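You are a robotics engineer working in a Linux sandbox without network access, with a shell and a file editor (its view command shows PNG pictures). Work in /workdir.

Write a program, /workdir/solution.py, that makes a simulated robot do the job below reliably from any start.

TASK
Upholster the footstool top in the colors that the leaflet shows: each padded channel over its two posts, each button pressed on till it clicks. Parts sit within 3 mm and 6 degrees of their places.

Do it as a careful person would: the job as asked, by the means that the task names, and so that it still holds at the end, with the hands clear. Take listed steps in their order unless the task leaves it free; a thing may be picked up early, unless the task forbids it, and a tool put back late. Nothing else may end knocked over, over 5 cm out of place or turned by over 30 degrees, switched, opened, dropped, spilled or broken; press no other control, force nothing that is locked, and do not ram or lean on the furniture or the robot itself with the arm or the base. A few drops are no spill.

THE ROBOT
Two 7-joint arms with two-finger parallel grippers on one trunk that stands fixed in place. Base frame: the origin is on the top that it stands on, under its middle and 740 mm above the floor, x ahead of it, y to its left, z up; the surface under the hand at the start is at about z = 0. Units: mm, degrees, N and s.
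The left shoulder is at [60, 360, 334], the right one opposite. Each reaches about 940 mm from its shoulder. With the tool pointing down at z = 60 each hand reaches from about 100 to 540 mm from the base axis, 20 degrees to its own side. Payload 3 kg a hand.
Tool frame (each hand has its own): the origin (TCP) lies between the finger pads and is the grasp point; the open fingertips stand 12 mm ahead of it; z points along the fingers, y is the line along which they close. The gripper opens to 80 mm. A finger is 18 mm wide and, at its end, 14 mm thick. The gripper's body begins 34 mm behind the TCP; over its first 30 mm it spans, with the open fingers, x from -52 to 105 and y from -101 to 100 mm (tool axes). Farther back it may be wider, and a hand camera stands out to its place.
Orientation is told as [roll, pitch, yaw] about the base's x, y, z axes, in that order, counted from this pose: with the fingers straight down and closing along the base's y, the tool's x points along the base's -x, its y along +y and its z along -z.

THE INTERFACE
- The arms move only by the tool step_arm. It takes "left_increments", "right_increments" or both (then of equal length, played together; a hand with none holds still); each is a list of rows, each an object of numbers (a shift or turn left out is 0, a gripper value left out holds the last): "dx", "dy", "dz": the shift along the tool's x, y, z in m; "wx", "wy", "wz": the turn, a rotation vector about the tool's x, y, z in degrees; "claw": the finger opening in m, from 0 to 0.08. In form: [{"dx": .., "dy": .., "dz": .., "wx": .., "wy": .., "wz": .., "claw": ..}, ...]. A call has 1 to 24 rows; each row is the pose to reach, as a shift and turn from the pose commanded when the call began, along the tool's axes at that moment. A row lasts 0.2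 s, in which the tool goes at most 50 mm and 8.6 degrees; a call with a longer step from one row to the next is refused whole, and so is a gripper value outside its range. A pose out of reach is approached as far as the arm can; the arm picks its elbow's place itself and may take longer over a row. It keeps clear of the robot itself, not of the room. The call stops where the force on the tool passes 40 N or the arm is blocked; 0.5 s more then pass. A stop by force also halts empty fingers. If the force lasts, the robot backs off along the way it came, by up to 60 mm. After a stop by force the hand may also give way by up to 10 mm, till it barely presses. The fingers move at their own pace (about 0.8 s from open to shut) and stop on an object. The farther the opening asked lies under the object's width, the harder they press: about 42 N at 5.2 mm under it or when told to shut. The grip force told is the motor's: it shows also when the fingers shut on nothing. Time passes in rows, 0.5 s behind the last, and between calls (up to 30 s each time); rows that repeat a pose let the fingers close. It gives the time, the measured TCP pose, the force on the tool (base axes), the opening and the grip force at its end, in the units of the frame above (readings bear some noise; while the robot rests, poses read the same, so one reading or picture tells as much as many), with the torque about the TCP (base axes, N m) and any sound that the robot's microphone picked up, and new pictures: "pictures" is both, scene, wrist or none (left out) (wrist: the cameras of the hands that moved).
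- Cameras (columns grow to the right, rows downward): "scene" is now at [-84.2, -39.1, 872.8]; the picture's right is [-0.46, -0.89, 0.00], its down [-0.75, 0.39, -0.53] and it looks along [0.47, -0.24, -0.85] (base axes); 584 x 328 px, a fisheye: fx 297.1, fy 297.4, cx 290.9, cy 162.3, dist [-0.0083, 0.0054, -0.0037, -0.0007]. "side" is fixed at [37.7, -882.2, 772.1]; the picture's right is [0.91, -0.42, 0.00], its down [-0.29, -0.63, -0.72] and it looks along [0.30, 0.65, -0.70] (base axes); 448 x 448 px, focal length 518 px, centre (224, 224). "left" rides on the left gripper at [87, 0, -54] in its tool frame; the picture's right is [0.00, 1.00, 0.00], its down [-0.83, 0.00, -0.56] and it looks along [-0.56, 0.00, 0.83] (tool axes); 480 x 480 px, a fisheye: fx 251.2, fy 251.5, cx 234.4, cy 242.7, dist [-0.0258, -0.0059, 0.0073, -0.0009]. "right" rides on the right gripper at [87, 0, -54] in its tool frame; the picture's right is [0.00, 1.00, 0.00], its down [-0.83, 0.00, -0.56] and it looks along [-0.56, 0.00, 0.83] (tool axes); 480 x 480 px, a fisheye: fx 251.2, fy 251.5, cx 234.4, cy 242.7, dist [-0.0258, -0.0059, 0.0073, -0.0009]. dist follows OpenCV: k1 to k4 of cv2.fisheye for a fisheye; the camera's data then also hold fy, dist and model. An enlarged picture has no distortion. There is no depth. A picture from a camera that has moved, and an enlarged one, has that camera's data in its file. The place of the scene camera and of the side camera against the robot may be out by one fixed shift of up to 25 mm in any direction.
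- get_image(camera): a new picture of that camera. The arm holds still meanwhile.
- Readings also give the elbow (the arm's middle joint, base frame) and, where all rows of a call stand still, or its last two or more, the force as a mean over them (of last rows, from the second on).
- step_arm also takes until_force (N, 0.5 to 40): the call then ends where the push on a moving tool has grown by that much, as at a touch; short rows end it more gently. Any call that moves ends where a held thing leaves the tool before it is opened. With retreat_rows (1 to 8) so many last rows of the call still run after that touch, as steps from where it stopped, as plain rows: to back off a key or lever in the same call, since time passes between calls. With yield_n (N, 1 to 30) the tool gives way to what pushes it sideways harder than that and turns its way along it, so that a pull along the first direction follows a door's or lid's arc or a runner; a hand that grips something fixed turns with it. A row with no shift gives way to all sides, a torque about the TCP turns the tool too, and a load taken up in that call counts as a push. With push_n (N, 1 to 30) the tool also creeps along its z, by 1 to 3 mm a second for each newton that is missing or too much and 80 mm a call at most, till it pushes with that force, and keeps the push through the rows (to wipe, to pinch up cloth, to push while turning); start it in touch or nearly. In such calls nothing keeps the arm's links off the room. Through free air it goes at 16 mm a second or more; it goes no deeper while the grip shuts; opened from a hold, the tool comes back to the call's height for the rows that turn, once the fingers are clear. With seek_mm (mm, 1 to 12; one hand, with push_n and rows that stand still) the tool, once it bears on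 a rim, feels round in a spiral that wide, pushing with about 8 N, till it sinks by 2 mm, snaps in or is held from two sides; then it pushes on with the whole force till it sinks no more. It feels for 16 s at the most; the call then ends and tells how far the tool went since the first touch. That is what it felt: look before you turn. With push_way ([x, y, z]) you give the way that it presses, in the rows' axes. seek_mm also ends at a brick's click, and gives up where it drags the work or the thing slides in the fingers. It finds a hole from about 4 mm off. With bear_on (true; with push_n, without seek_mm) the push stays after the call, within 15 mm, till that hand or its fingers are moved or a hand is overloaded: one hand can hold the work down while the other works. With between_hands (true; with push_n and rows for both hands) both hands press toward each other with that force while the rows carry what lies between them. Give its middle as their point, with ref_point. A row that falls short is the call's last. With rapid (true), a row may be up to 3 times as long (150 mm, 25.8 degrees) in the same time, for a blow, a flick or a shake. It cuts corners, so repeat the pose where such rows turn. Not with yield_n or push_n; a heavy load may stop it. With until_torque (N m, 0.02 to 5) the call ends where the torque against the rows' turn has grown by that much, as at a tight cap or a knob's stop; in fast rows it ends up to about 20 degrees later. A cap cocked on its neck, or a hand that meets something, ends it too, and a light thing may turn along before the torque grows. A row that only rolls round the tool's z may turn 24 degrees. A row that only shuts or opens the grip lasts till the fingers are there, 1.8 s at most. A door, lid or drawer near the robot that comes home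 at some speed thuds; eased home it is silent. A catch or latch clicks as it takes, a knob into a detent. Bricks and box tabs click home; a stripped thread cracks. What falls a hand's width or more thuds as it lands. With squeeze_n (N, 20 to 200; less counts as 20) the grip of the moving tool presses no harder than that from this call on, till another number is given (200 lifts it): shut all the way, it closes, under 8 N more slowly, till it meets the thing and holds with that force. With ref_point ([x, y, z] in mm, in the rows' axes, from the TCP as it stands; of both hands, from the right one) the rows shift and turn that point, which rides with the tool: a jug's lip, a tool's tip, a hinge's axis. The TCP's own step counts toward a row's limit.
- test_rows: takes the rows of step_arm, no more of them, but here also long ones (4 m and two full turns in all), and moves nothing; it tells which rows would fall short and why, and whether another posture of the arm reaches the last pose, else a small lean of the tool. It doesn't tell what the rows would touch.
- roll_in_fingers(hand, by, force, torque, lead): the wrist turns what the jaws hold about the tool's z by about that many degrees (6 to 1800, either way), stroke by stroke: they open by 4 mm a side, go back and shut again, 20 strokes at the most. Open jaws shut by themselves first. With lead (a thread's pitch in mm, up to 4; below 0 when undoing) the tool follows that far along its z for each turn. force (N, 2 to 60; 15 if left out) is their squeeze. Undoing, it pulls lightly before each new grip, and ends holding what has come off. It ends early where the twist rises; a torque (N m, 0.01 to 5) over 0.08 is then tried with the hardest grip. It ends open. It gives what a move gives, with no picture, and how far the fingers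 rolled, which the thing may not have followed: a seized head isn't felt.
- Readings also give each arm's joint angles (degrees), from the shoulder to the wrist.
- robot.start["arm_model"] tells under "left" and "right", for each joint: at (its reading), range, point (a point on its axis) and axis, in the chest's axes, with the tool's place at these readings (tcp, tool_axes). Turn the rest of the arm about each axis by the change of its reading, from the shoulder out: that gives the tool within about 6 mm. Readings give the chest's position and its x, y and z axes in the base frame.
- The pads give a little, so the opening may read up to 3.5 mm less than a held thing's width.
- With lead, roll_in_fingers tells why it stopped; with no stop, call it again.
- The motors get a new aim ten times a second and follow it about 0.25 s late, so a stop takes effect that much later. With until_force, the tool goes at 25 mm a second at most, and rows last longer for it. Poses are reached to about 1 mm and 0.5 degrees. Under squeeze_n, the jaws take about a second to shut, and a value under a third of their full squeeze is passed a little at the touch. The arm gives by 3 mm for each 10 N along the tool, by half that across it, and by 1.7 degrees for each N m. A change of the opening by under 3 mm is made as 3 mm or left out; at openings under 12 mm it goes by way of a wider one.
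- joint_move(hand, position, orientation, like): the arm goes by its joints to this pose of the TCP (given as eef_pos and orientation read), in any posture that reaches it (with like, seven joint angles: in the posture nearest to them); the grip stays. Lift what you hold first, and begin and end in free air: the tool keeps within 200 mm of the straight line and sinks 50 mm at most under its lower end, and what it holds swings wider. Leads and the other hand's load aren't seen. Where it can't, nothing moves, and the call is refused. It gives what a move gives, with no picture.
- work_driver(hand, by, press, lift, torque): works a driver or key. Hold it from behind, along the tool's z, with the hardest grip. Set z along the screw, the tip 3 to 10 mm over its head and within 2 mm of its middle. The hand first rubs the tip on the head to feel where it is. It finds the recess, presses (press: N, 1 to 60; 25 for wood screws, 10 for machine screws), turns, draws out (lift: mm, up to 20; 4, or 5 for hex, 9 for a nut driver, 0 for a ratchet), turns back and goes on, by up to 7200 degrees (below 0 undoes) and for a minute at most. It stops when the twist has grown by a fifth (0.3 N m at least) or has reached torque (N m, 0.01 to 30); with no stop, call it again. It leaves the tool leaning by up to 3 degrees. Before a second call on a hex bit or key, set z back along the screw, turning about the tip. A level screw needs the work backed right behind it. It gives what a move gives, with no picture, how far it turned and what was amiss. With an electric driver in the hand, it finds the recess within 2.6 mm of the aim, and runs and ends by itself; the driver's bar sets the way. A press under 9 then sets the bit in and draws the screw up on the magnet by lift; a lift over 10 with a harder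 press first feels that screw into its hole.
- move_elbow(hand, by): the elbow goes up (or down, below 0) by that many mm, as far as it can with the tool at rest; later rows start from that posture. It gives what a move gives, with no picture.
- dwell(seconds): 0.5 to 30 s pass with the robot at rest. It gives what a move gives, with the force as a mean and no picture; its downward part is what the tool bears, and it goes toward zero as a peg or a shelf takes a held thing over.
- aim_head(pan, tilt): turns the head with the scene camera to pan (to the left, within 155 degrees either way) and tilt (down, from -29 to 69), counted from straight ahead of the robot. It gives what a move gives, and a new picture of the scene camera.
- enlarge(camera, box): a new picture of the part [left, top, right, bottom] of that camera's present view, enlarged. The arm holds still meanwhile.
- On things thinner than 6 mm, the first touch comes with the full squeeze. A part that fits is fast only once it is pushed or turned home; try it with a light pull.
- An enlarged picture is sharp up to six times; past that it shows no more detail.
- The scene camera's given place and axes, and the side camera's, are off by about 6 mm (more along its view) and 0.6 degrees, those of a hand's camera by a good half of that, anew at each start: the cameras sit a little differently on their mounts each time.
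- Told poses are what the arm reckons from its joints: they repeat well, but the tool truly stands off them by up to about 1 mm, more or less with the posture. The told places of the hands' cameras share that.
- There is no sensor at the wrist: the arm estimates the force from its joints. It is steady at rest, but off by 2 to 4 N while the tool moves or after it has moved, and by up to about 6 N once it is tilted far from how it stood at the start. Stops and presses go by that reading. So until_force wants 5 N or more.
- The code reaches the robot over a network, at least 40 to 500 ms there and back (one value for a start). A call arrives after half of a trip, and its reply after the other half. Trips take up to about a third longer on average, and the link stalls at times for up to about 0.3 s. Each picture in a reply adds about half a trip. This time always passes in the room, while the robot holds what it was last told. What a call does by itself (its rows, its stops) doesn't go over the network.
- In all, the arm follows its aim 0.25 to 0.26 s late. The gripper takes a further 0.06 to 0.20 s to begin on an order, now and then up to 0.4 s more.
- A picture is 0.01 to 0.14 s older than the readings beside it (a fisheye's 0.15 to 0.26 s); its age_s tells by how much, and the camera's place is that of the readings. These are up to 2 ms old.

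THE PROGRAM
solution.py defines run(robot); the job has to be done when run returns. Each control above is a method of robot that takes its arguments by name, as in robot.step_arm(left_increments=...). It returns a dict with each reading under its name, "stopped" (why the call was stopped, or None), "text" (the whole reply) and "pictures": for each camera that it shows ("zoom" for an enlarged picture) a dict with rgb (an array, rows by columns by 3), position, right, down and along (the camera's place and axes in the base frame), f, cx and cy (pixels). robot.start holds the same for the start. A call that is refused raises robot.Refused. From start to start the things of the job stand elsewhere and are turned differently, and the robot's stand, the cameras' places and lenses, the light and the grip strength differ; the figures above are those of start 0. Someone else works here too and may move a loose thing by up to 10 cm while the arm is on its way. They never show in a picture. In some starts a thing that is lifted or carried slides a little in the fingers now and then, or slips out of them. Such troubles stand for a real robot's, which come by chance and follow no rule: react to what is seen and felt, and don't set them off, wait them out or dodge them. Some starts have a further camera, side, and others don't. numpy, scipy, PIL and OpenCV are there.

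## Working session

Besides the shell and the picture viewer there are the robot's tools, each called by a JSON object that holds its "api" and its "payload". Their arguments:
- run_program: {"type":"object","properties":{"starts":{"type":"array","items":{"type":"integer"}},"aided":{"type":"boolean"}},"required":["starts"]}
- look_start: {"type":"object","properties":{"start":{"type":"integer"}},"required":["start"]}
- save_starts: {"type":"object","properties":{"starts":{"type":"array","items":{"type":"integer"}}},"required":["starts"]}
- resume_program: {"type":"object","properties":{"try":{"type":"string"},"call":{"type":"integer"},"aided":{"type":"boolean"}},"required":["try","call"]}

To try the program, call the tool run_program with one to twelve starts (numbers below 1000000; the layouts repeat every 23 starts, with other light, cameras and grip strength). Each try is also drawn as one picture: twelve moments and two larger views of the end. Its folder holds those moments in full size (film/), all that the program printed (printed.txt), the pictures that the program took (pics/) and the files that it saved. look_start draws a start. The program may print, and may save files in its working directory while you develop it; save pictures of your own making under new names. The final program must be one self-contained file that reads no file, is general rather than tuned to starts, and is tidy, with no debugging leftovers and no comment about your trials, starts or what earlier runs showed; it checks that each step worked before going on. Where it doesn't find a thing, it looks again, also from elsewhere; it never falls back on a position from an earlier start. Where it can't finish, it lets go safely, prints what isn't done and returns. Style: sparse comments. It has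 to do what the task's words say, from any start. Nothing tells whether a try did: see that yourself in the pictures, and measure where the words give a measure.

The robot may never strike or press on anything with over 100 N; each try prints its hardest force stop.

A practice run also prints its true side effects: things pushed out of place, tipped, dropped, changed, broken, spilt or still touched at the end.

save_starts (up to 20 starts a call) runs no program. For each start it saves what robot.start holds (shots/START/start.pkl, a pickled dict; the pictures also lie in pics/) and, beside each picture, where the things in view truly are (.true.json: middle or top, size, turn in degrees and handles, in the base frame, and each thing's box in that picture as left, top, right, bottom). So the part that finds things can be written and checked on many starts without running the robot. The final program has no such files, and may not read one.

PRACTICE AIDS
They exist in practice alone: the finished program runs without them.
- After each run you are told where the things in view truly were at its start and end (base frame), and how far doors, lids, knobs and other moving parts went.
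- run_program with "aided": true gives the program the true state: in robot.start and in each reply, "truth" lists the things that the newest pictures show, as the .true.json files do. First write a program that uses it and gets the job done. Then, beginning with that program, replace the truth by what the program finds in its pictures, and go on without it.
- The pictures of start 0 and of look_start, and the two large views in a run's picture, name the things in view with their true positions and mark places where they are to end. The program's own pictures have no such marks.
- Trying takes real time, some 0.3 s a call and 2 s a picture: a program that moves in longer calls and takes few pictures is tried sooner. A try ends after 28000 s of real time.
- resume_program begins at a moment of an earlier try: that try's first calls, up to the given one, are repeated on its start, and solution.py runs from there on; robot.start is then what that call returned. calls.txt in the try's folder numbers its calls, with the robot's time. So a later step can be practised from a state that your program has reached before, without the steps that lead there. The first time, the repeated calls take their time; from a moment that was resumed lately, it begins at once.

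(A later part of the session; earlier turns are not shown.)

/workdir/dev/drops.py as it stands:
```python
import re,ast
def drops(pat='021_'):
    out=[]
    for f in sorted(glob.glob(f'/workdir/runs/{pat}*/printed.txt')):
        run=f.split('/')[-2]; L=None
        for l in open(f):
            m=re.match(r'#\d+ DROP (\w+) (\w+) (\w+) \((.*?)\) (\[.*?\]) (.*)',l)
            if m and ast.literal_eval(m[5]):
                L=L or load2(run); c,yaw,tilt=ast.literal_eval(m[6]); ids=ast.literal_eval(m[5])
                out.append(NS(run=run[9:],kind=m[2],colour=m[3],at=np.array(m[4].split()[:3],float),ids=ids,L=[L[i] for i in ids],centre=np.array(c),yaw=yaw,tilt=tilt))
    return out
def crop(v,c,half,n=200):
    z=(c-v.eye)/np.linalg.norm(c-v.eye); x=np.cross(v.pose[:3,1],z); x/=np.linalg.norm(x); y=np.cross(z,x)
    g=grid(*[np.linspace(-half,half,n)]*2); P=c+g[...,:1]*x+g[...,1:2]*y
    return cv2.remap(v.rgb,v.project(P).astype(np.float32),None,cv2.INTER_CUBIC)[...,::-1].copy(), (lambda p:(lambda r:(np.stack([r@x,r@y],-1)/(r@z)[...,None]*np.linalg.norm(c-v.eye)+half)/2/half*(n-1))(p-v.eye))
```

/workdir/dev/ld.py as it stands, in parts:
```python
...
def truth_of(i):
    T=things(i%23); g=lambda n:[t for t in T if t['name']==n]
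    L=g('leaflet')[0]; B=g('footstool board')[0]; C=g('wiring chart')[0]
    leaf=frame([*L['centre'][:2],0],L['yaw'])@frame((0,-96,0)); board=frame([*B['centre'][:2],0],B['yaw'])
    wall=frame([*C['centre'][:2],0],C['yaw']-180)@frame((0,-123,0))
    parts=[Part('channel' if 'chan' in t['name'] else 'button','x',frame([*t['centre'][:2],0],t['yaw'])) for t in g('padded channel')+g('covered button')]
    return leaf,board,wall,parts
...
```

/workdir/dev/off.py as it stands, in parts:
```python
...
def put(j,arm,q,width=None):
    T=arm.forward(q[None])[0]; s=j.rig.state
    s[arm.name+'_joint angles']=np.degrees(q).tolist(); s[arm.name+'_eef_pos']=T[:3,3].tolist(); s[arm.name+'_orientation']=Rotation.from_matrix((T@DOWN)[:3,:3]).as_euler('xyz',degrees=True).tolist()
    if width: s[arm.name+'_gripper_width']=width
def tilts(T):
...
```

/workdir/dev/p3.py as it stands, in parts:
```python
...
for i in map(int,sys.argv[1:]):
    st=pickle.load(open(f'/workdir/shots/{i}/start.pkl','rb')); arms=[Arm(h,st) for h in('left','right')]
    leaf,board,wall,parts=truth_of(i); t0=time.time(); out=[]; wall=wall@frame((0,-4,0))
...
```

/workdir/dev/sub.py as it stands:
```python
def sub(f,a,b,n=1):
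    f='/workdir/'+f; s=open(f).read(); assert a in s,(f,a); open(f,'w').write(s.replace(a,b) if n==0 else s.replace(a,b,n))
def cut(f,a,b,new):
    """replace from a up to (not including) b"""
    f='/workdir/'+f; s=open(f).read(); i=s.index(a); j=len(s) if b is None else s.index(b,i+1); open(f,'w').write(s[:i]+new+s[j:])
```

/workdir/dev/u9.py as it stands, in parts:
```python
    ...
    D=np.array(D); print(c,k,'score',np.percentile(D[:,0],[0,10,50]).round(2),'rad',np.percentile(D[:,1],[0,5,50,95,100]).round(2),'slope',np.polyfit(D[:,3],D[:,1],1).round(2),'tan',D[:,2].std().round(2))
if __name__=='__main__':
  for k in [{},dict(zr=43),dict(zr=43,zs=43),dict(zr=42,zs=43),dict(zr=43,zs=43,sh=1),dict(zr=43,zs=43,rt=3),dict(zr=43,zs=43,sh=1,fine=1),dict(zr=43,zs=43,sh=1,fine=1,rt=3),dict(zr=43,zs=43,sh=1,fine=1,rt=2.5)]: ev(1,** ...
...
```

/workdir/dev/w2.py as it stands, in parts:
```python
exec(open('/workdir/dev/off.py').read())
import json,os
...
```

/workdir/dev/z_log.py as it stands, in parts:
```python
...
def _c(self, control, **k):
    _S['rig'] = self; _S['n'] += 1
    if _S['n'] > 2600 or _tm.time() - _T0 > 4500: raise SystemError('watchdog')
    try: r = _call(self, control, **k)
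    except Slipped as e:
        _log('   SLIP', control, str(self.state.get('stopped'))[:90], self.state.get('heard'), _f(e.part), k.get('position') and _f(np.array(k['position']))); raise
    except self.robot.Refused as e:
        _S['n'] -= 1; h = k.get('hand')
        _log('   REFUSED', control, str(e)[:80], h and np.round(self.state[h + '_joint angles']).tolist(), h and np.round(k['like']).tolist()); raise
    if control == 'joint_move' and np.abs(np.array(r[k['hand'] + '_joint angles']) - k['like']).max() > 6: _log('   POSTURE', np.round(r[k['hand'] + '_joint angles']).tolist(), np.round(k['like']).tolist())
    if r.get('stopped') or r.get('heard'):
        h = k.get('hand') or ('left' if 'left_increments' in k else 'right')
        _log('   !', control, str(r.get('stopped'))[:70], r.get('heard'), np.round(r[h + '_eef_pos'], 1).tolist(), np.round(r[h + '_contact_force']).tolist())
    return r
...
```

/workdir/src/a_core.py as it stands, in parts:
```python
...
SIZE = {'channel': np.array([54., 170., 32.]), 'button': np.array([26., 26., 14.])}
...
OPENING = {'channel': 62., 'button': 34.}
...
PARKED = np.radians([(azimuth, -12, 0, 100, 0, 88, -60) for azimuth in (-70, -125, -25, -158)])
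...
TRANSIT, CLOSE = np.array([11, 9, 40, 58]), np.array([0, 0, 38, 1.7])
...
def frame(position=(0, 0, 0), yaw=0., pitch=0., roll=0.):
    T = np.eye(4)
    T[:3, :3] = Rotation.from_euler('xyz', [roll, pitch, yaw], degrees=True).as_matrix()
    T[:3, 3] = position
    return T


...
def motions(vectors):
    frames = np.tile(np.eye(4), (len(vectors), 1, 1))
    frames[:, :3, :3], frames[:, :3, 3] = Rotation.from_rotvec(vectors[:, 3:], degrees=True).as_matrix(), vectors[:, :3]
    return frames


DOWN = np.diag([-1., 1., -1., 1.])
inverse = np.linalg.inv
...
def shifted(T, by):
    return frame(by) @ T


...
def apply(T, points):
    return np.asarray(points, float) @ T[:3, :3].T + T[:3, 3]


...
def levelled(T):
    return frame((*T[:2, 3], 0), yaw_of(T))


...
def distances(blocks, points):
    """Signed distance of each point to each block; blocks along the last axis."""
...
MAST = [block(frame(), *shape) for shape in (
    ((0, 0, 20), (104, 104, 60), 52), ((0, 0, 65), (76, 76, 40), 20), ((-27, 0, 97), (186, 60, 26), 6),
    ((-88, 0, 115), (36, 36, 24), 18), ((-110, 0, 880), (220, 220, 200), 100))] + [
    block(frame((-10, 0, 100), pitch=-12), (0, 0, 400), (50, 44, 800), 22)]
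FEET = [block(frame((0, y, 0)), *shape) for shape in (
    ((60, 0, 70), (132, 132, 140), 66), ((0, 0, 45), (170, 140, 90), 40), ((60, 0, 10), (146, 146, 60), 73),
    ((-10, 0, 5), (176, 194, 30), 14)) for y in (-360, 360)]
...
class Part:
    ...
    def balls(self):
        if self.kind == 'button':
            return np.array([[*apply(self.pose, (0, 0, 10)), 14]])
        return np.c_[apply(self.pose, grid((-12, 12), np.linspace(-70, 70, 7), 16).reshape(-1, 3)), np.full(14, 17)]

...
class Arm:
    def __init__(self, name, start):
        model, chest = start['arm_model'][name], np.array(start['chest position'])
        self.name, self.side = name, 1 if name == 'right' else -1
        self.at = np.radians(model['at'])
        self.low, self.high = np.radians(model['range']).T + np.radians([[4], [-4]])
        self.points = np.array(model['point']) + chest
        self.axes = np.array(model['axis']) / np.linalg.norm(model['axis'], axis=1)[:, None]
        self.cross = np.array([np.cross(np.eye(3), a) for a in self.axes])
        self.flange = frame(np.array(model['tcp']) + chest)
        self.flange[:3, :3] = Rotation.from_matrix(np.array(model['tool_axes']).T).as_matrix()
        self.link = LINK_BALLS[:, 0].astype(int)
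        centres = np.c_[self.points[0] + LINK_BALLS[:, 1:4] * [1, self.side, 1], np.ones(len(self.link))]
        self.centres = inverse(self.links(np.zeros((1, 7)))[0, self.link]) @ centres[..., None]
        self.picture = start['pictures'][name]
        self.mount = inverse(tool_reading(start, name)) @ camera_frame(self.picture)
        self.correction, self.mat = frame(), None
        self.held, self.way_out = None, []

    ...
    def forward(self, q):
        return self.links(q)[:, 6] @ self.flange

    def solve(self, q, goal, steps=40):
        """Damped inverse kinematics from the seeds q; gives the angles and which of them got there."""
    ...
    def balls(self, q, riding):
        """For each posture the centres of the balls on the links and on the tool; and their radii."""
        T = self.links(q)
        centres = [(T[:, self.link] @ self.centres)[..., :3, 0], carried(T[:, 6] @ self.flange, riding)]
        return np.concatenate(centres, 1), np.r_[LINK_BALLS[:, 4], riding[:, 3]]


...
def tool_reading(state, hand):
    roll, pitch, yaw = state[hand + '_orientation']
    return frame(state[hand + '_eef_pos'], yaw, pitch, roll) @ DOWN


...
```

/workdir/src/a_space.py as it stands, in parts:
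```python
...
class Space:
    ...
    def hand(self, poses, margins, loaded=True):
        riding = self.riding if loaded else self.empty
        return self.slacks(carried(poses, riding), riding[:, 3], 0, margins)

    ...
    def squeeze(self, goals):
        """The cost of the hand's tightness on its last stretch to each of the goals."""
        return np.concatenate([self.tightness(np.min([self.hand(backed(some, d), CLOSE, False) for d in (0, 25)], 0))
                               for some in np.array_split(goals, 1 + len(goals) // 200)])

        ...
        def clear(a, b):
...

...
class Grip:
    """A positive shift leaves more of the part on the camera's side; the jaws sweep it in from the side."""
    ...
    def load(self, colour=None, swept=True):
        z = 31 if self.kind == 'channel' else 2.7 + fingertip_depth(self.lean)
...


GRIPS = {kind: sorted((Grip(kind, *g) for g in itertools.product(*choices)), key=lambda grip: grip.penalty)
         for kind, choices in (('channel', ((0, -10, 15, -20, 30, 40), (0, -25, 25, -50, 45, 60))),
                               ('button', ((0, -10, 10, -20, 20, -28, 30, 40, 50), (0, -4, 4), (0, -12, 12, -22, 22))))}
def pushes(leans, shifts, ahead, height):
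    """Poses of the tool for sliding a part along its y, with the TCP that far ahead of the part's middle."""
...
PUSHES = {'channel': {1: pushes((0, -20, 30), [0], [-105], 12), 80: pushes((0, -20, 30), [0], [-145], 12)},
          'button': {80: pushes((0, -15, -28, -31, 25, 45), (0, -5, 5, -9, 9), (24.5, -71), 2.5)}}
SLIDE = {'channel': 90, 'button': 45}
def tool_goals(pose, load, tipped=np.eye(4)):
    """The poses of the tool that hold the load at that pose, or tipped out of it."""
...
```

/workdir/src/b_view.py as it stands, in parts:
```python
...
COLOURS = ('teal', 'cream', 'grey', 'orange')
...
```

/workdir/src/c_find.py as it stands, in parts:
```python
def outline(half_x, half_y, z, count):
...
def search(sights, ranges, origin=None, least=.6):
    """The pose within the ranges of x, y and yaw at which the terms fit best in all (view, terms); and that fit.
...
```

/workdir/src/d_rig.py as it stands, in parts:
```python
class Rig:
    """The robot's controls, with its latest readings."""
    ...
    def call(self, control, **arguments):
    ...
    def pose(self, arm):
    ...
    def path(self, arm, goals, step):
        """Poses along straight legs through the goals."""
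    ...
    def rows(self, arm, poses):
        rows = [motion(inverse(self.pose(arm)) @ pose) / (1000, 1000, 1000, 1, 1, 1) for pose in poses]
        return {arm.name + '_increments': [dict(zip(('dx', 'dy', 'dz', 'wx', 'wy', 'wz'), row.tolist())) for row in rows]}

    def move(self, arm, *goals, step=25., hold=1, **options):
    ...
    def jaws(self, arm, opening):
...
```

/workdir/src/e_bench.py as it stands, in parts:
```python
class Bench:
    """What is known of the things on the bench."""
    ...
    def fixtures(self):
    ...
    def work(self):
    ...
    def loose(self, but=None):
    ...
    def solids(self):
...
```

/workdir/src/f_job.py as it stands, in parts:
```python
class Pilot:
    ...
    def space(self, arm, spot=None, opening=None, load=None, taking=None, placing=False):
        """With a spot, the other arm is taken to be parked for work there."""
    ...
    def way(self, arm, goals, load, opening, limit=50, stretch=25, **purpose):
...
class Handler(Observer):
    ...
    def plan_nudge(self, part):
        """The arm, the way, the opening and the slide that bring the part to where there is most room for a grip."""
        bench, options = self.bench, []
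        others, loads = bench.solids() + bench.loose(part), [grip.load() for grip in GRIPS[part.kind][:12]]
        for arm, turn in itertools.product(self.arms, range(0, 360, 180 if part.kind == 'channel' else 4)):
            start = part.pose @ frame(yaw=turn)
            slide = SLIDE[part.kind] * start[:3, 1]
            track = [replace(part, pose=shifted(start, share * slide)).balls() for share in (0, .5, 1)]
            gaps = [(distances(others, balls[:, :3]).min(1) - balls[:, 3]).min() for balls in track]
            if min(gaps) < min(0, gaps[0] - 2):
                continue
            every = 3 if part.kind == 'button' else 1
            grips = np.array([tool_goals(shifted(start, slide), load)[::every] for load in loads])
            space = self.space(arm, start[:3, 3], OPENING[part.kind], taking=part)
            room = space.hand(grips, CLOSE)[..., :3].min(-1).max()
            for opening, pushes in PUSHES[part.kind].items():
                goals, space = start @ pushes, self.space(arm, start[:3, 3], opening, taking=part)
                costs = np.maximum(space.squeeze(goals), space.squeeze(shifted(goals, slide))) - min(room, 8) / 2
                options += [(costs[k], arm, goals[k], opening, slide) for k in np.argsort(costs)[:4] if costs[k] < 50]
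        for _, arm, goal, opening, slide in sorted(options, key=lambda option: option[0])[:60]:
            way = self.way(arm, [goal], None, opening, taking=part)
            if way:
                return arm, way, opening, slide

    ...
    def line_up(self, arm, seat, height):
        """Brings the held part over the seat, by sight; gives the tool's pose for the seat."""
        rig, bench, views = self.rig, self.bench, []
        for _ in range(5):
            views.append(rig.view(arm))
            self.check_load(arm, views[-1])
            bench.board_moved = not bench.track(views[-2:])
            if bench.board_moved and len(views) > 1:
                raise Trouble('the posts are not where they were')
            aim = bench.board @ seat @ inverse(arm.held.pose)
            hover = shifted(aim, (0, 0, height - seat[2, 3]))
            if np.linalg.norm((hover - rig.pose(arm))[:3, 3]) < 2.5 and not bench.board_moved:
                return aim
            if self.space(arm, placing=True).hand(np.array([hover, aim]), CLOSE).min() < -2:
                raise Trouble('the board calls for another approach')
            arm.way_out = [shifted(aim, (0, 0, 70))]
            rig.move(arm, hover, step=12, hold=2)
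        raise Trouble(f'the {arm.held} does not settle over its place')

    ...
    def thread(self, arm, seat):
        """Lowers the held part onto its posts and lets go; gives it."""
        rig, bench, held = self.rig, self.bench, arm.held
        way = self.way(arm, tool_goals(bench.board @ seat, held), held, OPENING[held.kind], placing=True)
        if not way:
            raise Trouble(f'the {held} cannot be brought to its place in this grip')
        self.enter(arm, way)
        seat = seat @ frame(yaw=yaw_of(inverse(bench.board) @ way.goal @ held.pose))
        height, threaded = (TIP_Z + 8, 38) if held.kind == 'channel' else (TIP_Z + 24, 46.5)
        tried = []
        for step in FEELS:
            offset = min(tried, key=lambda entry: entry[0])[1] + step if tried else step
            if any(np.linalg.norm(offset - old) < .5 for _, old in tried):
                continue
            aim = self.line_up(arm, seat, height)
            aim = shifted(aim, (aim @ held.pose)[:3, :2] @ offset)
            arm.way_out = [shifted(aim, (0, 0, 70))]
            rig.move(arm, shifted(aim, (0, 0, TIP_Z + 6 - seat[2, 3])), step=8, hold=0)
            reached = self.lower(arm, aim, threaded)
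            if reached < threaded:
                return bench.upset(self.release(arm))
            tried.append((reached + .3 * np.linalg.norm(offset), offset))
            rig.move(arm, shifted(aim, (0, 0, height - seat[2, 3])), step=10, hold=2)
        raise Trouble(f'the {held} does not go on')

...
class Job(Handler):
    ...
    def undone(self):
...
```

```bash
cd /workdir; export OMP_NUM_THREADS=1 OPENBLAS_NUM_THREADS=1; cat > dev/dry.py <<'E'
# kinematic dry run: python3 dev/dry.py SEED MODE layouts...   (MODE: still | board | parts)
exec(open('/workdir/dev/off.py').read())
import warnings; warnings.simplefilter('ignore')
class Fake:
    class Refused(Exception): pass
    def __init__(s,start):
        s.start=start; s.st={k:v for k,v in start.items() if k!='pictures'}; s.arms={h:Arm(h,start) for h in('left','right')}; s.n=0
    def put(s,h,q):
        T=s.arms[h].forward(q[None])[0]; s.st[h+'_joint angles']=np.degrees(q).tolist(); s.st[h+'_eef_pos']=T[:3,3].tolist(); s.st[h+'_orientation']=Rotation.from_matrix((T@DOWN)[:3,:3]).as_euler('xyz',degrees=True).tolist()
    def reply(s): s.n+=1; return dict(s.st,stopped=None,text='')
    def joint_move(s,hand,position,orientation,like): s.put(hand,np.radians(like)); return s.reply()
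    def dwell(s,seconds): return s.reply()
    def test_rows(s,**k): return s.reply()
    def step_arm(s,**k):
        h='left' if 'left_increments' in k else 'right'; P=tool_reading(s.st,h); a=s.arms[h]
        for r in k[h+'_increments']:
            if 'claw' in r: s.st[h+'_gripper_width']=r['claw']*1000; continue
            g=P@motions(np.array([[r['dx']*1e3,r['dy']*1e3,r['dz']*1e3,r['wx'],r['wy'],r['wz']]]))
            s.put(h,a.solve(np.radians([s.st[h+'_joint angles']]),g,6)[0][0])
        return s.reply()
def find_tips(*a): return [],[]
Bench.track=lambda *a: True; Bench.note=lambda *a: None; Rig.view=lambda *a: None
EV=[]
_print=print
def print(*a): EV.append('!'+str(a[0]))
class Dry(Job):
    def get_bearings(s):
        b=s.bench; b.leaflet,b.board,b.wall,b.parts=truth_of(s.layout); R=s.R
        s.design={'channel':list(COLOURS),'button':['cream','cream','orange','orange','teal','teal','grey','grey']}
        for p,c in zip(b.parts,s.design['channel']+s.design['button']): p.colour=c
        def clearance(pts,blocks): return distances(blocks,pts).min()
        if s.mode=='board':
            for _ in range(300):
                a=R.uniform(0,math.tau); B=shifted(b.board,R.uniform(40,100)*np.array([math.cos(a),math.sin(a),0]))
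                if clearance(apply(B,outline(129,101,7,12)),MAST+FEET+b.fixtures()+b.loose())>10: b.board=B; break
            EV.append('board(%d,%d)'%tuple(b.board[:2,3]))
        if s.mode=='parts':
            for p in b.parts:
                for _ in range(50):
                    a=R.uniform(0,math.tau); q=replace(p,pose=shifted(p.pose,R.uniform(40,100)*np.array([math.cos(a),math.sin(a),0])))
                    B=q.balls()
                    if (distances(b.solids()+b.loose(p),B[:,:3]).min(1)-B[:,3]).min()>10: p.pose=q.pose; break
        aside=(apply(inverse(b.leaflet),b.CELLS)[:,:2]+(0,120))/(520,330)
        b.bare=((aside**4).sum(1)<1)&(distances(b.solids()+b.loose(),b.CELLS).min(1)>5)
        for a in s.arms: s.rig.robot.put(a.name,PARKED[0])
        s.rig.call('dwell',seconds=1)
    def look(s,arm): pass
    def scout(s): EV.append('scout')
    def sight(s,*a): pass
    def check_load(s,*a,**k): pass
    def grasp(s,arm,part,least,most): s.rig.jaws(arm,SIZE[part.kind][0]-1)
    def lower(s,arm,aim,enough): s.rig.move(arm,aim,step=10); return (aim@arm.held.pose)[2,3]
    def press(s,arm,top,force): s.rig.jaws(arm,1); s.rig.clicked=True; return top[2]
    def examine(s,part): part.score=1.; part.pose=levelled(part.pose); EV.append('examine'); return True
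    def pick(s,arm,part,grip,way):
        if way.cost+grip.penalty>3 or s.verbose: EV.append('%s%s(%d,%d)%d/%d/%d:%.1f'%(arm.name[0],part.kind[0],*part.pose[:2,3],grip.lean,grip.shift,grip.side,way.cost))
        return super().pick(arm,part,grip,way)
    def set_down(s,arm,takers=()): EV.append('down' if takers else 'DOWN'); return super().set_down(arm,takers)
    def nudge(s,part): EV.append('nudge(%d,%d)'%tuple(part.pose[:2,3])); return super().nudge(part)
    def persist(s,step,tries): return super().persist(step,min(tries,2))
def dry(i,seed,mode,verbose=False):
    EV.clear(); t=time.time(); r=Fake(pickle.load(open(f'/workdir/shots/{i}/start.pkl','rb'))); j=Dry(r); j.layout,j.mode,j.R,j.verbose=i,mode,np.random.default_rng(seed*100+i),verbose
    j.work(); _print(i,'OK  ' if not j.undone() else 'FAIL '+str(j.undone()),'%ds %d calls'%(time.time()-t,r.n),' '.join(EV)[:900],flush=True); return j
if __name__=='__main__':
    for i in map(int,sys.argv[3:]): dry(i,int(sys.argv[1]),sys.argv[2])
E
(timeout 560 python3 dev/dry.py 0 still 10 8 0 2 4 6 12 14 16 18 20 22 > /tmp/a.txt 2>&1 &  timeout 560 python3 dev/dry.py 0 still 11 1 3 5 7 9 13 15 17 19 21 > /tmp/b.txt 2>&1; wait); cat /tmp/a.txt /tmp/b.txt
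```

```text
10 OK   32s 293 calls lc(383,-223)30/60/0:0.5 rb(187,316)-28/0/0:1.7 down down
8 OK   34s 272 calls down
0 FAIL [('button', 5)] 77s 233 calls nudge(169,-335) nudge(150,-298) scout !no hand gets at the teal button nudge(150,-298) scout !no hand gets at the teal button nudge(150,-298) scout !no hand gets at the teal button nudge(150,-298) scout !no hand gets at the teal button nudge(150,-298) scout !no hand gets at the teal button nudge(150,-298) scout !no hand gets at the teal button
2 OK   14s 237 calls 
4 OK   14s 243 calls 
6 OK   29s 302 calls lc(82,195)40/45/0:1.8 down rb(4,84)-28/0/0:1.5 down lb(-53,226)40/0/0:1.4 down rb(226,340)0/0/0:3.1
12 OK   13s 233 calls 
14 OK   34s 241 calls lb(334,277)0/-4/-12:4.1 lb(6,213)-20/0/0:2.2
16 OK   12s 228 calls lb(97,-28)-20/0/0:2.1
18 OK   18s 247 calls rb(313,227)-10/0/0:2.1
20 OK   8s 226 calls 
22 OK   26s 307 calls down down !the hand does not get down to the cream button lb(68,52)40/0/0:1.6 down
11 OK   24s 265 calls lc(234,55)30/60/0:0.9 lb(370,261)0/0/-12:2.8 !the teal button cannot be brought to its place in this grip DOWN examine
1 OK   8s 230 calls 
3 OK   21s 261 calls rb(0,213)-20/0/0:1.7 down
5 OK   25s 279 calls rb(135,263)-28/-4/22:1.5 down rb(44,-239)50/4/-12:2.6 down
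7 OK   20s 250 calls rb(-59,54)50/0/12:1.8 down
9 OK   18s 258 calls down !the teal button cannot be brought to its place in this grip DOWN examine
13 OK   33s 269 calls lb(314,336)-10/4/-22:7.0 down
15 OK   20s 248 calls lb(125,267)50/4/-22:2.7 down
17 OK   21s 242 calls lb(-8,81)-20/0/0:2.4
19 OK   20s 249 calls down
21 OK   14s 233 calls 
```

```bash
cd /workdir; export OMP_NUM_THREADS=1 OPENBLAS_NUM_THREADS=1; grep -n "nudge" runs/02[2-9]*/trace.txt | cut -c1-260 | head -20; cat > dev/w3.py <<'E'
__name__='x'; exec(open('/workdir/dev/dry.py').read())
_pn=Dry.plan_nudge
def pn(s,part):
    r=_pn(s,part); _print('plan_nudge',F(part.pose),r and (r[0].name,F(r[1].goal),round(r[1].cost,1),r[2],r[3].round())); return r
Dry.plan_nudge=pn
j=dry(0,0,'still',True)
_print(F(j.bench.board),[F(p.pose) for p in truth_of(0)[3]])
E
timeout 300 python3 dev/w3.py
```

```text
runs/027_start121/trace.txt:225: 328  639.7  nudge orange button(225.8 339.7 0.0 y115.6 t0.0)2.50
runs/027_start121/trace.txt:226: 328  639.7   plan_nudge -> None
runs/027_start121/trace.txt:231: 334  681.7  nudge orange button(225.8 339.7 0.0 y115.6 t0.0)2.50
runs/027_start121/trace.txt:232: 334  681.7   plan_nudge -> None
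runs/027_start121/trace.txt:259: 365  748.2  nudge orange button(225.8 339.7 0.0 y115.6 t0.0)2.50
runs/027_start121/trace.txt:260: 365  748.2   plan_nudge -> None
runs/027_start121/trace.txt:265: 368  768.2  nudge orange button(225.8 339.7 0.0 y115.6 t0.0)2.50
runs/027_start121/trace.txt:266: 368  768.2   plan_nudge -> None
runs/027_start121/trace.txt:272: 375  828.7  nudge orange button(225.8 339.7 0.0 y115.6 t0.0)2.50
runs/027_start121/trace.txt:273: 375  828.7   plan_nudge -> None
runs/027_start121/trace.txt:278: 383  863.7  nudge orange button(225.8 339.7 0.0 y115.6 t0.0)2.50
runs/027_start121/trace.txt:279: 383  863.7   plan_nudge -> None
runs/027_start121/trace.txt:285: 390  908.6  nudge orange button(225.8 339.7 0.0 y115.6 t0.0)2.50
runs/027_start121/trace.txt:286: 390  908.6   plan_nudge -> None
runs/027_start121/trace.txt:291: 393  931.4  nudge orange button(225.8 339.7 0.0 y115.6 t0.0)2.50
runs/027_start121/trace.txt:292: 393  931.4   plan_nudge -> None
runs/027_start121/trace.txt:452: 577 1259.9  nudge orange button(225.8 339.7 0.0 y115.6 t0.0)2.50
runs/027_start121/trace.txt:453: 577 1259.9   plan_nudge -> None
runs/027_start121/trace.txt:458: 585 1295.7  nudge orange button(225.8 339.7 0.0 y115.6 t0.0)2.50
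runs/027_start121/trace.txt:459: 585 1295.7   plan_nudge -> None
plan_nudge (169.0 -335.0 0.0 y79.0 t0.0) ('left', '(209.3 -394.2 17.3 y-153.0 t28.0)', np.float64(1.9), 80, array([-20.,  40.,   0.]))
plan_nudge (150.4 -298.5 0.0 y79.0 t0.0) None
plan_nudge (150.4 -298.5 0.0 y79.0 t0.0) None
plan_nudge (150.4 -298.5 0.0 y79.0 t0.0) None
plan_nudge (150.4 -298.5 0.0 y79.0 t0.0) None
plan_nudge (150.4 -298.5 0.0 y79.0 t0.0) None
plan_nudge (150.4 -298.5 0.0 y79.0 t0.0) None
0 FAIL [('button', 5)] 69s 235 calls lc(296,76)0/0/0:0.2 lc(556,184)0/0/0:0.1 rc(316,-472)0/0/0:1.2 lc(335,-364)0/0/0:0.9 lb(243,172)0/0/0:1.0 lb(132,184)0/0/0:1.5 lb(206,-8)0/0/0:0.0 lb(419,-12)0/0/0:0.1 rb(287,-575)0/0/0:0.7 nudge(169,-335) nudge(150,-298) scout !no hand gets at the teal button nudge(150,-298) scout !no hand gets at the teal button rb(474,-587)0/0/0:0.2 rb(460,-437)0/0/0:0.1 nudge(150,-298) scout !no hand gets at the teal button nudge(150,-298) scout !no hand gets at the teal button nudge(150,-298) scout !no hand gets at the teal button nudge(150,-298) scout !no hand gets at the teal button
(299.0 -185.0 0.0 y-2.0 t0.0) ['(296.0 76.0 0.0 y-79.0 t0.0)', '(556.0 184.0 0.0 y-60.0 t0.0)', '(316.0 -472.0 0.0 y-108.0 t0.0)', '(335.0 -364.0 0.0 y-87.0 t0.0)', '(243.0 172.0 0.0 y-81.0 t0.0)', '(132.0 184.0 0.0 y-68.0 t0.0)', '(206.0 -8.0 0.0 y95.0 t0.0)', '(419.0 -12.0 0.0 y-166.0 t0.0)', '(287.0 -575.0 0.0 y114.0 t0.0)', '(169.0 -335.0 0.0 y79.0 t0.0)', '(474.0 -587.0 0.0 y21.0 t0.0)', '(460.0 -437.0 0.0 y103.0 t0.0)']
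```

```bash
cd /workdir; export OMP_NUM_THREADS=1 OPENBLAS_NUM_THREADS=1; grep -n " pick .*button(1[5-8][0-9].[0-9] -3" runs/02[2-9]*/trace.txt | cut -c1-260 | head; cat > dev/w3.py <<'E'
__name__='x'; exec(open('/workdir/dev/dry.py').read())
r=Fake(pickle.load(open('/workdir/shots/0/start.pkl','rb'))); j=Dry(r); j.layout,j.mode,j.R,j.verbose=0,'still',None,True
j.get_bearings(); b=j.bench; b.channels=list(COLOURS); b.buttons=['x']*5+[None]*3; b.parts=b.parts[9:]; p=b.parts[0]
for xy in ((169,-335),(168,-334),(170,-336),(171,-334)):
  p.pose=frame((*xy,0)); out=[]
  for grip,arm in itertools.product(GRIPS['button'],j.arms):
    load=grip.load(swept=False); sp=j.space(arm,p.pose[:3,3],grip.opening,load,taking=p); G=np.array(tool_goals(p.pose,load)); c=sp.squeeze(G)
    if np.isfinite(c).any():
        w=[j.way(arm,G,load,grip.opening,50,taking=p) for _ in range(2)]
        out.append('%s %d/%d/%d n%d %.1f %s'%(arm.name[0],grip.lean,grip.shift,grip.side,np.isfinite(c).sum(),c.min(),[x and round(float(x.cost),1) for x in w]))
  _print(xy,out)
E
timeout 300 python3 dev/w3.py
```

```text
runs/027_start138/trace.txt:361: 502  799.0  pick right teal button(186.2 -372.6 0.0 y17.5 t0.0)2.50 grip-20/-4/12 way3.5(196.6 -365.3 17.1 y143.5 t20.0)[0.0, 0.0, 50.0][2.0, 14.0, -24.0, 160.0, -158.0, -29.0, -7.0]
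runs/027_start138/trace.txt:367: 512  823.4  pick left teal button(186.2 -372.6 0.0 y17.5 t0.0)2.50 grip-28/-4/-12 way2.1(194.7 -382.0 17.5 y-156.5 t28.0)[0.0, 0.0, 50.0][39.0, 68.0, 51.0, 76.0, -24.0, 50.0, -76.0]
(169, -335) []
(168, -334) []
(170, -336) []
(171, -334) []
```

```bash
cd /workdir; grep -n "nudge" runs/0*/trace.txt | grep -v 027_start121 | cut -c1-280 | head; sed -n 345,372p runs/027_start138/trace.txt | cut -c1-220; grep -n "FEET\b" -A3 src/a_core.py | head; ls dev | tr '\n' ' '
```

```text
runs/027_start138/trace.txt:349: 485  758.3  nudge teal button(168.6 -335.0 0.0 y17.5 t0.0)0.49
runs/027_start138/trace.txt:350: 485  758.3   plan_nudge -> [left way7.5(187.2 -353.3 17.4 y-154.5 t31.0)[0.0, 0.0, 50.0][42.0, 57.0, 40.0, 89.0, -3.0, 41.0, -86.0] 80 [19.4, -40.6, 0.0]]
 480  751.6   release -> teal button(324.4 -228.2 44.0 y82.7 t0.0)1.00
 484  756.9      ! step_arm stopped in row 8 (right hand): the force on the tool changed by as muc snap [325.6, -228.5, 69.2] [-1.0, 2.0, 0.0]
 484  756.9  press -> 12 57.20
 485  758.3 fit_button 5
 485  758.3  nudge teal button(168.6 -335.0 0.0 y17.5 t0.0)0.49
 485  758.3   plan_nudge -> [left way7.5(187.2 -353.3 17.4 y-154.5 t31.0)[0.0, 0.0, 50.0][42.0, 57.0, 40.0, 89.0, -3.0, 41.0, -86.0] 80 [19.4, -40.6, 0.0]]
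 486  769.1   enter left way7.5(187.2 -353.3 17.4 y-154.5 t31.0)[0.0, 0.0, 50.0][42.0, 57.0, 40.0, 89.0, -3.0, 41.0, -86.0]
 488  772.9       POSTURE [-64.0, 1.0, 1.0, 122.0, 80.0, 31.0, -2.0] [-85.0, 1.0, 22.0, 122.0, 80.0, 30.0, -2.0]
 489  775.0       POSTURE [-103.0, -6.0, -8.0, 111.0, 39.0, 59.0, -31.0] [-111.0, -6.0, 0.0, 111.0, 40.0, 59.0, -31.0]
 490  777.8       POSTURE [-152.0, -12.0, -5.0, 100.0, -1.0, 88.0, -59.0] [-158.0, -12.0, 0.0, 100.0, 0.0, 88.0, -60.0]
 491  781.2       POSTURE [-24.0, 2.0, 20.0, 98.0, -1.0, 78.0, -65.0] [-13.0, 2.0, 8.0, 98.0, -1.0, 78.0, -65.0]
 496  787.8    view 106 (199.1 -347.8 88.8 y-154.6 t30.8)
 496  787.8   sight -> teal button(169.4 -335.0 0.0 y17.5 t0.0)2.50
 498  790.3    view 107 (199.4 -347.6 39.3 y-154.2 t31.1)
 498  790.3   sight -> teal button(169.0 -335.4 0.0 y17.5 t0.0)2.50
 502  799.0   view 108 (198.6 -347.6 88.7 y-154.6 t30.8)
 502  799.0  pick right teal button(186.2 -372.6 0.0 y17.5 t0.0)2.50 grip-20/-4/12 way3.5(196.6 -365.3 17.1 y143.5 t20.0)[0.0, 0.0, 50.0][2.0, 14.0, -24.0, 160.0, -158.0, -29.0, -7.0]
 503  805.1   enter right way3.5(196.6 -365.3 17.1 y143.5 t20.0)[0.0, 0.0, 50.0][2.0, 14.0, -24.0, 160.0, -158.0, -29.0, -7.0]
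 505  811.1       POSTURE [-12.0, 2.0, 2.0, 98.0, -7.0, 82.0, -61.0] [-21.0, 2.0, 11.0, 98.0, -7.0, 82.0, -61.0]
 508  817.3       POSTURE [-90.0, 1.0, 1.0, 130.0, -80.0, 30.0, -33.0] [-75.0, 1.0, -15.0, 130.0, -80.0, 29.0, -33.0]
 512  823.4 PRINT the right arm would fall short
 512  823.4 fit_button 5
 512  823.4  pick left teal button(186.2 -372.6 0.0 y17.5 t0.0)2.50 grip-28/-4/-12 way2.1(194.7 -382.0 17.5 y-156.5 t28.0)[0.0, 0.0, 50.0][39.0, 68.0, 51.0, 76.0, -24.0, 50.0, -76.0]
 513  832.2   enter left way2.1(194.7 -382.0 17.5 y-156.5 t28.0)[0.0, 0.0, 50.0][39.0, 68.0, 51.0, 76.0, -24.0, 50.0, -76.0]
 515  837.6       POSTURE [-67.0, 1.0, -23.0, 130.0, -79.0, 29.0, -33.0] [-79.0, 1.0, -11.0, 130.0, -79.0, 29.0, -33.0]
 517  842.4       POSTURE [-152.0, -12.0, -5.0, 100.0, -1.0, 88.0, -59.0] [-158.0, -12.0, 0.0, 100.0, 0.0, 88.0, -60.0]
 523  852.1    view 109 (206.0 -376.5 90.0 y-156.6 t27.9)
 523  852.1   sight -> teal button(185.8 -374.2 0.0 y17.5 t0.0)2.50
160:FEET = [block(frame((0, y, 0)), *shape) for shape in (
161-    ((60, 0, 70), (132, 132, 140), 66), ((0, 0, 45), (170, 140, 90), 40), ((60, 0, 10), (146, 146, 60), 73),
162-    ((-10, 0, 5), (176, 194, 30), 14)) for y in (-360, 360)]
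163-
base0.py c1.py c2.py cam.py collect.py collect2.py collect3.py collect4.py collect5.py collect6.py crop.py drops.py dry.py g1.py g2.py g3.py k1.py kin0.py ld.py m1.py m2.py m3.py off.py p1.py p2.py p3.py p4.py p5.py p6.py resume.py sub.py t1.py t2.py t3.py tr.sh truth.py u1.py u2.py u3.py u4.py u5.py u6.py u7.py u8.py u9.py v1.py v2.py v3.py w1.py w10.py w2.py w3.py w4.py w5.py w6.py w7.py w8.py w9.py x_cal.py x_drag.py x_drop.py x_inject.py y1.py y10.py y11.py y12.py y13.py y14.py y15.py y16.py y17.py y18.py y19.py y2.py y20.py y21.py y22.py y3.py y4.py y5.py y6.py y7.py y8.py y9.py z_log.py 
```

{"api": "look_start", "payload": {"start": 230}}

```text
time: 0.0
left_eef_pos: [558.2, -42.1, 316.2]
left_orientation: [0.0, 0.0, 0.1]
left_contact_force: [0.0, 0.0, 0.0]
left_torque: [0.0, 0.0, 0.0]
left_gripper_width: 80.1
left_grasp_force: 0.1
left_joint angles: [35.3, 16.8, 4.0, 98.6, -1.3, 64.7, 39.8]
left_elbow: [195.0, 256.9, 613.1]
right_eef_pos: [427.4, -449.9, 349.2]
right_orientation: [0.0, 0.0, 0.0]
right_contact_force: [0.0, 0.0, 0.0]
right_torque: [0.0, 0.0, 0.0]
right_gripper_width: 80.1
right_grasp_force: 0.0
right_joint angles: [-13.7, -31.0, 0.0, 146.5, 0.0, 64.4, -13.8]
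right_elbow: [-28.9, -338.0, 647.0]
chest position: [0.3, 0.0, 334.0]
chest axes: [[1.0, 0.0004, 0.0], [-0.0004, 1.0, 0.0], [0.0, 0.0, 1.0]]
head pan, tilt: [-6.1, 56.6]
pictures: runs/032_start230/pics/000_scene.png, runs/032_start230/pics/000_right.png, runs/032_start230/pics/000_left.png, runs/032_start230/pics/000_side.png
```

```bash
cd /workdir; export OMP_NUM_THREADS=1 OPENBLAS_NUM_THREADS=1; cat > dev/w3.py <<'E'
__name__='x'; exec(open('/workdir/dev/dry.py').read())
r=Fake(pickle.load(open('/workdir/shots/0/start.pkl','rb'))); j=Dry(r); j.layout,j.mode,j.R,j.verbose=0,'still',None,True
j.get_bearings(); b=j.bench; b.channels=list(COLOURS); b.buttons=['x']*5+[None]*3; b.parts=b.parts[9:]; part=p=b.parts[0]
_print([(g.lean,g.shift,g.side) for g in GRIPS['button'][:14]])
for xy in ((169,-335),(150,-298)):
  p.pose=frame((*xy,0)); _print(xy)
  for turn in range(0,360,8):
    start=p.pose@frame(yaw=turn); slide=45*start[:3,1]; out=[]
    for arm in j.arms:
        sp=j.space(arm,start[:3,3],34,taking=part)
        room=[sp.hand(np.array([tool_goals(shifted(start,slide),g.load())[::3] for g in GS]),CLOSE)[...,:3].min(-1).max() for GS in (GRIPS['button'][:12],)]
        room.append(max(j.space(arm,start[:3,3],g.opening,taking=replace(part,pose=shifted(start,slide)),load=None).hand(np.array(tool_goals(shifted(start,slide),g.load(swept=False))[::2]),CLOSE)[...,:3].min(-1).max() for g in GRIPS['button'] if g.lean in(0,-28,50) and g.shift and abs(g.side)!=12) if 0 else 0)
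        G=start@PUSHES['button'][80]; sp=j.space(arm,start[:3,3],80,taking=part); c=np.maximum(sp.squeeze(G),sp.squeeze(shifted(G,slide)))
        out.append('%s room %.1f push %.1f n%d'%(arm.name[0],room[0],c.min(),np.isfinite(c).sum()))
    if any('inf' not in o for o in out): _print('  ',slide[:2].round(),out)
E
timeout 300 python3 dev/w3.py
```

```text
[(0, 0, 0), (0, -4, 0), (0, 4, 0), (0, 0, -12), (0, 0, 12), (-10, 0, 0), (10, 0, 0), (-20, 0, 0), (20, 0, 0), (0, -4, -12), (0, -4, 12), (0, 4, -12), (0, 4, 12), (-10, -4, 0)]
(169, -335)
   [-18.  41.] ['l room -23.9 push 6.6 n1', 'r room -23.9 push 6.6 n1']
(150, -298)
```

```bash
cd /workdir; export OMP_NUM_THREADS=1 OPENBLAS_NUM_THREADS=1; cat > dev/w3.py <<'E'
__name__='x'; exec(open('/workdir/dev/dry.py').read())
r=Fake(pickle.load(open('/workdir/shots/0/start.pkl','rb'))); j=Dry(r); j.layout,j.mode,j.R,j.verbose=0,'still',None,True
j.get_bearings(); b=j.bench; b.channels=list(COLOURS); b.buttons=['x']*5+[None]*3; b.parts=b.parts[9:]; part=p=b.parts[0]
C=list(itertools.product((2.5,6),(-28,-31,-34,-37,45,55,62),(0,-5,5,-9,9),(24.5,-71),(0,180)))
P=np.array([pushes([l],[s],[y],h)[t//180] for h,l,s,y,t in C])
arm=j.arms[0]
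for xy in ((169,-335),):
  p.pose=frame((*xy,0)); _print(xy)
  for turn in range(0,360,4):
    start=p.pose@frame(yaw=turn); slide=45*start[:3,1]
    G=start@P; sp=j.space(arm,start[:3,3],80,taking=part); c=np.maximum(sp.squeeze(G),sp.squeeze(shifted(G,slide)))
    if np.isfinite(c).any():
        end=shifted(start,.9*slide); part2=replace(part,pose=end); b.parts[0]=part2
        t=time.time(); rooms=[j.space(arm,start[:3,3],g.opening,taking=part2).hand(np.array(tool_goals(end,g.load(swept=False))[::2]),CLOSE)[...,:3].min(-1).max() for g in GRIPS['button']]; b.parts[0]=part
        sp=j.space(arm,start[:3,3],34,taking=part); r2=sp.hand(np.array([tool_goals(end,Grip('button',l).load())[::2] for l in (0,-28,50)]),CLOSE)[...,:3].min(-1).max()
        _print(slide[:2].round(),'n',np.isfinite(c).sum(),'room %.1f %.1f'%(max(rooms),r2),[(C[k],round(float(c[k]),1)) for k in np.argsort(c)[:3] if c[k]<99])
E
timeout 300 python3 dev/w3.py
```

```text
(169, -335)
[-18.  41.] n 2 room -11.9 -16.3 [((6, -31, -9, -71, 180), 5.0), ((2.5, -31, -9, -71, 180), 6.6)]
[-21.  40.] n 4 room -10.1 -17.8 [((6, -31, -9, -71, 180), 6.0), ((6, -31, -5, -71, 180), 6.6), ((6, -28, -9, -71, 180), 7.1)]
[ 18. -41.] n 2 room 9.4 -0.2 [((6, -31, -9, 24.5, 0), 5.2), ((2.5, -31, -9, 24.5, 0), 6.8)]
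```

```bash
cd /workdir; export OMP_NUM_THREADS=1 OPENBLAS_NUM_THREADS=1; cat > /tmp/t.py <<'E'
import sys; sys.path.insert(0,'/workdir/dev')
from sub import sub,cut
cut('src/f_job.py','''        bench, options = self.bench, []
        others, loads =''','''        for _, arm, goal, opening, slide in sorted(options''','''        bench, options = self.bench, []
        others = bench.solids() + bench.loose(part)
        grips = np.array([tool_goals(part.pose, Grip(part.kind, lean).load()) for lean in (0, -28, 45)])
        for arm in self.arms:
            jaws = self.space(arm, part.pose[:3, 3], OPENING[part.kind], taking=part)
            spaces = {opening: self.space(arm, part.pose[:3, 3], opening, taking=part) for opening in PUSHES[part.kind]}
            cramped = jaws.hand(grips, CLOSE)[..., :3].min(-1).max()
            for turn in range(0, 360, 180 if part.kind == 'channel' else 2):
                start = part.pose @ frame(yaw=turn)
                slide = SLIDE[part.kind] * start[:3, 1]
                track = [replace(part, pose=shifted(start, share * slide)).balls() for share in (0, .5, 1)]
                gaps = [(distances(others, balls[:, :3]).min(1) - balls[:, 3]).min() for balls in track]
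                room = jaws.hand(shifted(grips, slide), CLOSE)[..., :3].min(-1).max()
                if min(gaps) < min(0, gaps[0] - 2) or room < min(0, cramped + 2):
                    continue
                for opening, space in spaces.items():
                    goals = start @ PUSHES[part.kind][opening]
                    costs = np.maximum(space.squeeze(goals), space.squeeze(shifted(goals, slide))) - min(room, 8) / 2
                    options += [(costs[k], arm, goals[k], opening, slide) for k in np.argsort(costs)[:4] if costs[k] < 50]
''')
sub('src/a_space.py','(24.5, -71), 2.5)}}','(24.5, -71), 4)}}')
sub('src/f_job.py','''        way = self.way(arm, tool_goals(bench.board @ seat, held), held, OPENING[held.kind], placing=True)
        if not way:
            raise Trouble''','''        for _ in range(5):
            if way := self.way(arm, tool_goals(bench.board @ seat, held), held, OPENING[held.kind], placing=True):
                break
        else:
            raise Trouble''')
E
python3 /tmp/t.py; (timeout 570 python3 dev/dry.py 0 still 0 9 11 > /tmp/a.txt 2>&1; timeout 400 python3 dev/dry.py 0 board 10 8 0 2 4 6 12 14 16 18 20 22 >> /tmp/a.txt 2>&1) &  timeout 560 python3 dev/dry.py 0 board 11 1 3 5 7 9 13 15 17 19 21 > /tmp/b.txt 2>&1; wait; cat /tmp/a.txt /tmp/b.txt
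```

```text
0 OK   29s 259 calls nudge(169,-335) rb(186,-372)-20/-4/-22:2.1
9 OK   16s 257 calls down
11 OK   26s 245 calls lc(234,55)30/60/0:0.9 lb(370,261)0/0/-12:2.8
10 FAIL [('channel', 3), ('button', 0), ('button', 1), ('button', 2), ('button', 3), ('button', 4), ('button', 5), ('button', 6), ('button', 7)] 5s 60 calls board(203,-197) !no hand gets the orange channel to its place !no hand gets the orange channel to its place !no hand gets the orange channel to its place !no hand gets the orange channel to its place !no hand gets the orange channel to its place !no hand gets the orange channel to its place
8 FAIL [('channel', 3), ('button', 0), ('button', 1), ('button', 2), ('button', 3), ('button', 4), ('button', 5), ('button', 6), ('button', 7)] 8s 81 calls board(200,-190) rc(99,-74)40/25/0:3.8 down !no hand gets the orange channel to its place !no hand gets the orange channel to its place !no hand gets the orange channel to its place !no hand gets the orange channel to its place !no hand gets the orange channel to its place !no hand gets the orange channel to its place
0 FAIL [('button', 5)] 109s 225 calls board(241,-194) nudge(169,-335) scout !no hand gets at the teal button nudge(169,-335) scout !no hand gets at the teal button nudge(169,-335) scout !no hand gets at the teal button nudge(169,-335) scout !no hand gets at the teal button nudge(169,-335) scout !no hand gets at the teal button nudge(169,-335) scout !no hand gets at the teal button
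2 FAIL [('button', 1)] 110s 217 calls board(283,-126) nudge(273,-193) scout !no hand gets at the cream button nudge(273,-193) scout !no hand gets at the cream button nudge(273,-193) scout !no hand gets at the cream button nudge(273,-193) scout !no hand gets at the cream button nudge(273,-193) scout !no hand gets at the cream button nudge(273,-193) scout !no hand gets at the cream button
4 OK   21s 246 calls board(295,-120)
6 OK   28s 295 calls board(257,-37) lc(82,195)40/45/0:1.8 down rb(4,84)-28/0/0:1.5 down lb(-53,226)40/0/0:1.4 down rb(226,340)0/-4/0:2.6
12 OK   9s 233 calls board(344,-122)
14 OK   59s 247 calls board(339,-155) lb(334,277)0/-4/-12:4.7
11 OK   16s 231 calls board(284,-113) lb(370,261)0/0/-12:2.8
1 OK   15s 235 calls board(286,-107)
3 OK   15s 232 calls board(341,-151) rb(0,213)-20/0/0:1.9
5 FAIL [('button', 3)] 110s 268 calls board(239,-138) rb(135,263)-28/-4/22:1.5 down nudge(181,-163) scout !no hand gets at the orange button nudge(181,-163) scout !no hand gets at the orange button rb(44,-239)50/4/-22:2.1 down nudge(181,-163) scout !no hand gets at the orange button nudge(181,-163) scout !no hand gets at the orange button nudge(181,-163) scout !no hand gets at the orange button nudge(181,-163) scout !no hand gets at the orange button
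7 OK   39s 250 calls board(361,-72) rb(-59,54)50/0/12:1.8 down
9 OK   19s 242 calls board(301,-148)
13 OK   27s 271 calls board(294,-106) lb(314,336)-10/4/-22:6.8 down
15 OK   45s 296 calls board(245,-219) down lb(125,267)50/4/-22:2.6 down
17 OK   27s 257 calls board(266,-122) lb(-8,81)-20/0/0:2.7
19 OK   46s 228 calls board(260,-49)
21 FAIL [('button', 5)] 90s 236 calls board(289,-168) nudge(255,-204) scout !no hand gets at the teal button nudge(255,-204) scout !no hand gets at the teal button nudge(255,-204) scout !no hand gets at the teal button nudge(255,-204) scout !no hand gets at the teal button nudge(255,-204) scout !no hand gets at the teal button nudge(255,-204) scout !no hand gets at the teal button
```

```bash
cd /workdir; export OMP_NUM_THREADS=1 OPENBLAS_NUM_THREADS=1; sed -i 's/apply(B,outline(129,101,7,12))/apply(B,grid(np.linspace(-129,129,20),np.linspace(-101,101,16),7).reshape(-1,3))/; s/return super().persist(step,min(tries,2))/return super().persist(step,min(tries,2)) if sum(e[0]=="!" for e in EV)<4 else None/' dev/dry.py;  timeout 570 python3 dev/dry.py 0 parts 10 8 0 2 4 6 12 14 16 18 20 22 > /tmp/a.txt 2>&1 &  timeout 570 python3 dev/dry.py 0 parts 11 1 3 5 7 9 13 15 17 19 21 > /tmp/b.txt 2>&1; wait; cat /tmp/a.txt /tmp/b.txt
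```

```text
10 OK   38s 327 calls down lc(435,-278)30/60/0:0.5 rb(183,364)-28/0/22:2.5 down rb(84,244)-28/-4/-22:2.5 down down
8 OK   33s 269 calls rb(62,227)-28/-4/0:2.0 down
0 FAIL [('button', 5)] 64s 213 calls nudge(143,-292) scout !no hand gets at the teal button nudge(143,-292) scout !no hand gets at the teal button nudge(143,-292) scout !no hand gets at the teal button nudge(143,-292) scout !no hand gets at the teal button
2 OK   45s 264 calls lb(316,258)20/0/0:4.8 lb(-30,222)50/0/0:1.4 down
4 OK   21s 277 calls lc(224,-282)15/60/0:0.7 down lb(-29,71)-28/-4/0:2.2 down
6 FAIL [('channel', 1), ('button', 0), ('button', 1), ('button', 2), ('button', 3), ('button', 4), ('button', 5), ('button', 6), ('button', 7)] 2s 66 calls nudge(154,252) nudge(225,300) scout !no hand gets at the cream channel nudge(225,300) scout !no hand gets at the cream channel nudge(225,300) scout !no hand gets at the cream channel nudge(225,300) scout !no hand gets at the cream channel
12 OK   24s 281 calls lb(399,280)0/0/-12:2.9 lb(130,-260)-28/-4/-22:1.5 down rb(147,275)-28/-4/-22:1.6 down
14 OK   30s 272 calls rc(128,-40)30/0/0:4.4 rc(728,-182)0/60/0:6.3 lb(304,327)-28/0/0:2.8 down
16 OK   21s 244 calls rc(71,166)-10/45/0:1.7 lb(174,-295)-20/-4/12:0.9 down
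18 OK   14s 244 calls 
20 OK   8s 232 calls 
22 OK   29s 254 calls lb(1,90)-10/0/0:2.6 !the hand does not get down to the orange button lb(1,90)-20/0/0:2.3
11 OK   24s 232 calls lc(200,30)30/60/0:0.8
1 OK   14s 229 calls 
3 OK   20s 276 calls down lb(34,-74)-20/0/0:2.5
5 OK   20s 244 calls 
7 OK   16s 241 calls rb(159,305)-28/-4/22:3.9 down
9 OK   14s 227 calls 
13 OK   49s 266 calls rb(34,73)-28/0/0:1.5 down nudge(126,-279) scout !no hand gets at the orange button nudge(126,-279) scout !no hand gets at the orange button nudge(126,-279) lb(111,-240)-20/-4/12:1.4
15 OK   46s 249 calls lb(66,233)50/0/12:2.0 down lb(269,198)20/0/0:4.3
17 OK   47s 258 calls lb(-50,111)-10/0/0:2.2 nudge(147,296) rb(142,255)-20/0/-12:1.6
19 OK   57s 251 calls !the right arm finds no clear route down
21 OK   21s 278 calls down
```

```bash
cd /workdir; python3 - <<'E'
import glob,re,numpy as np
n=0
for f in sorted(glob.glob('runs/0[12]*/trace.txt')):
    P=[(int(m[1]),float(m[2]),float(m[3]),float(m[4])) for l in open(f) if (m:=re.match(r'\s*(\d+) .*track -> True\((\S+) (\S+) \S+ y(\S+)',l))]
    n+=bool(P)
    for a,b in zip(P,P[1:]):
        if np.hypot(a[1]-b[1],a[2]-b[2])>10: print(f,a,b)
    m=[re.search(r'get_bearings -> \[\(.*?\) \(.*?\) \((\S+) (\S+) ',l) for l in open(f)]; m=[x for x in m if x]
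    if m and P and np.hypot(float(m[0][1])-P[0][1],float(m[0][2])-P[0][2])>10: print(f,'first',m[0].groups(),P[0])
print(n)
E
```

```text
runs/020_start101/trace.txt (123, 343.5, -152.7, -93.8) (561, 277.8, -0.9, -68.0)
26
```

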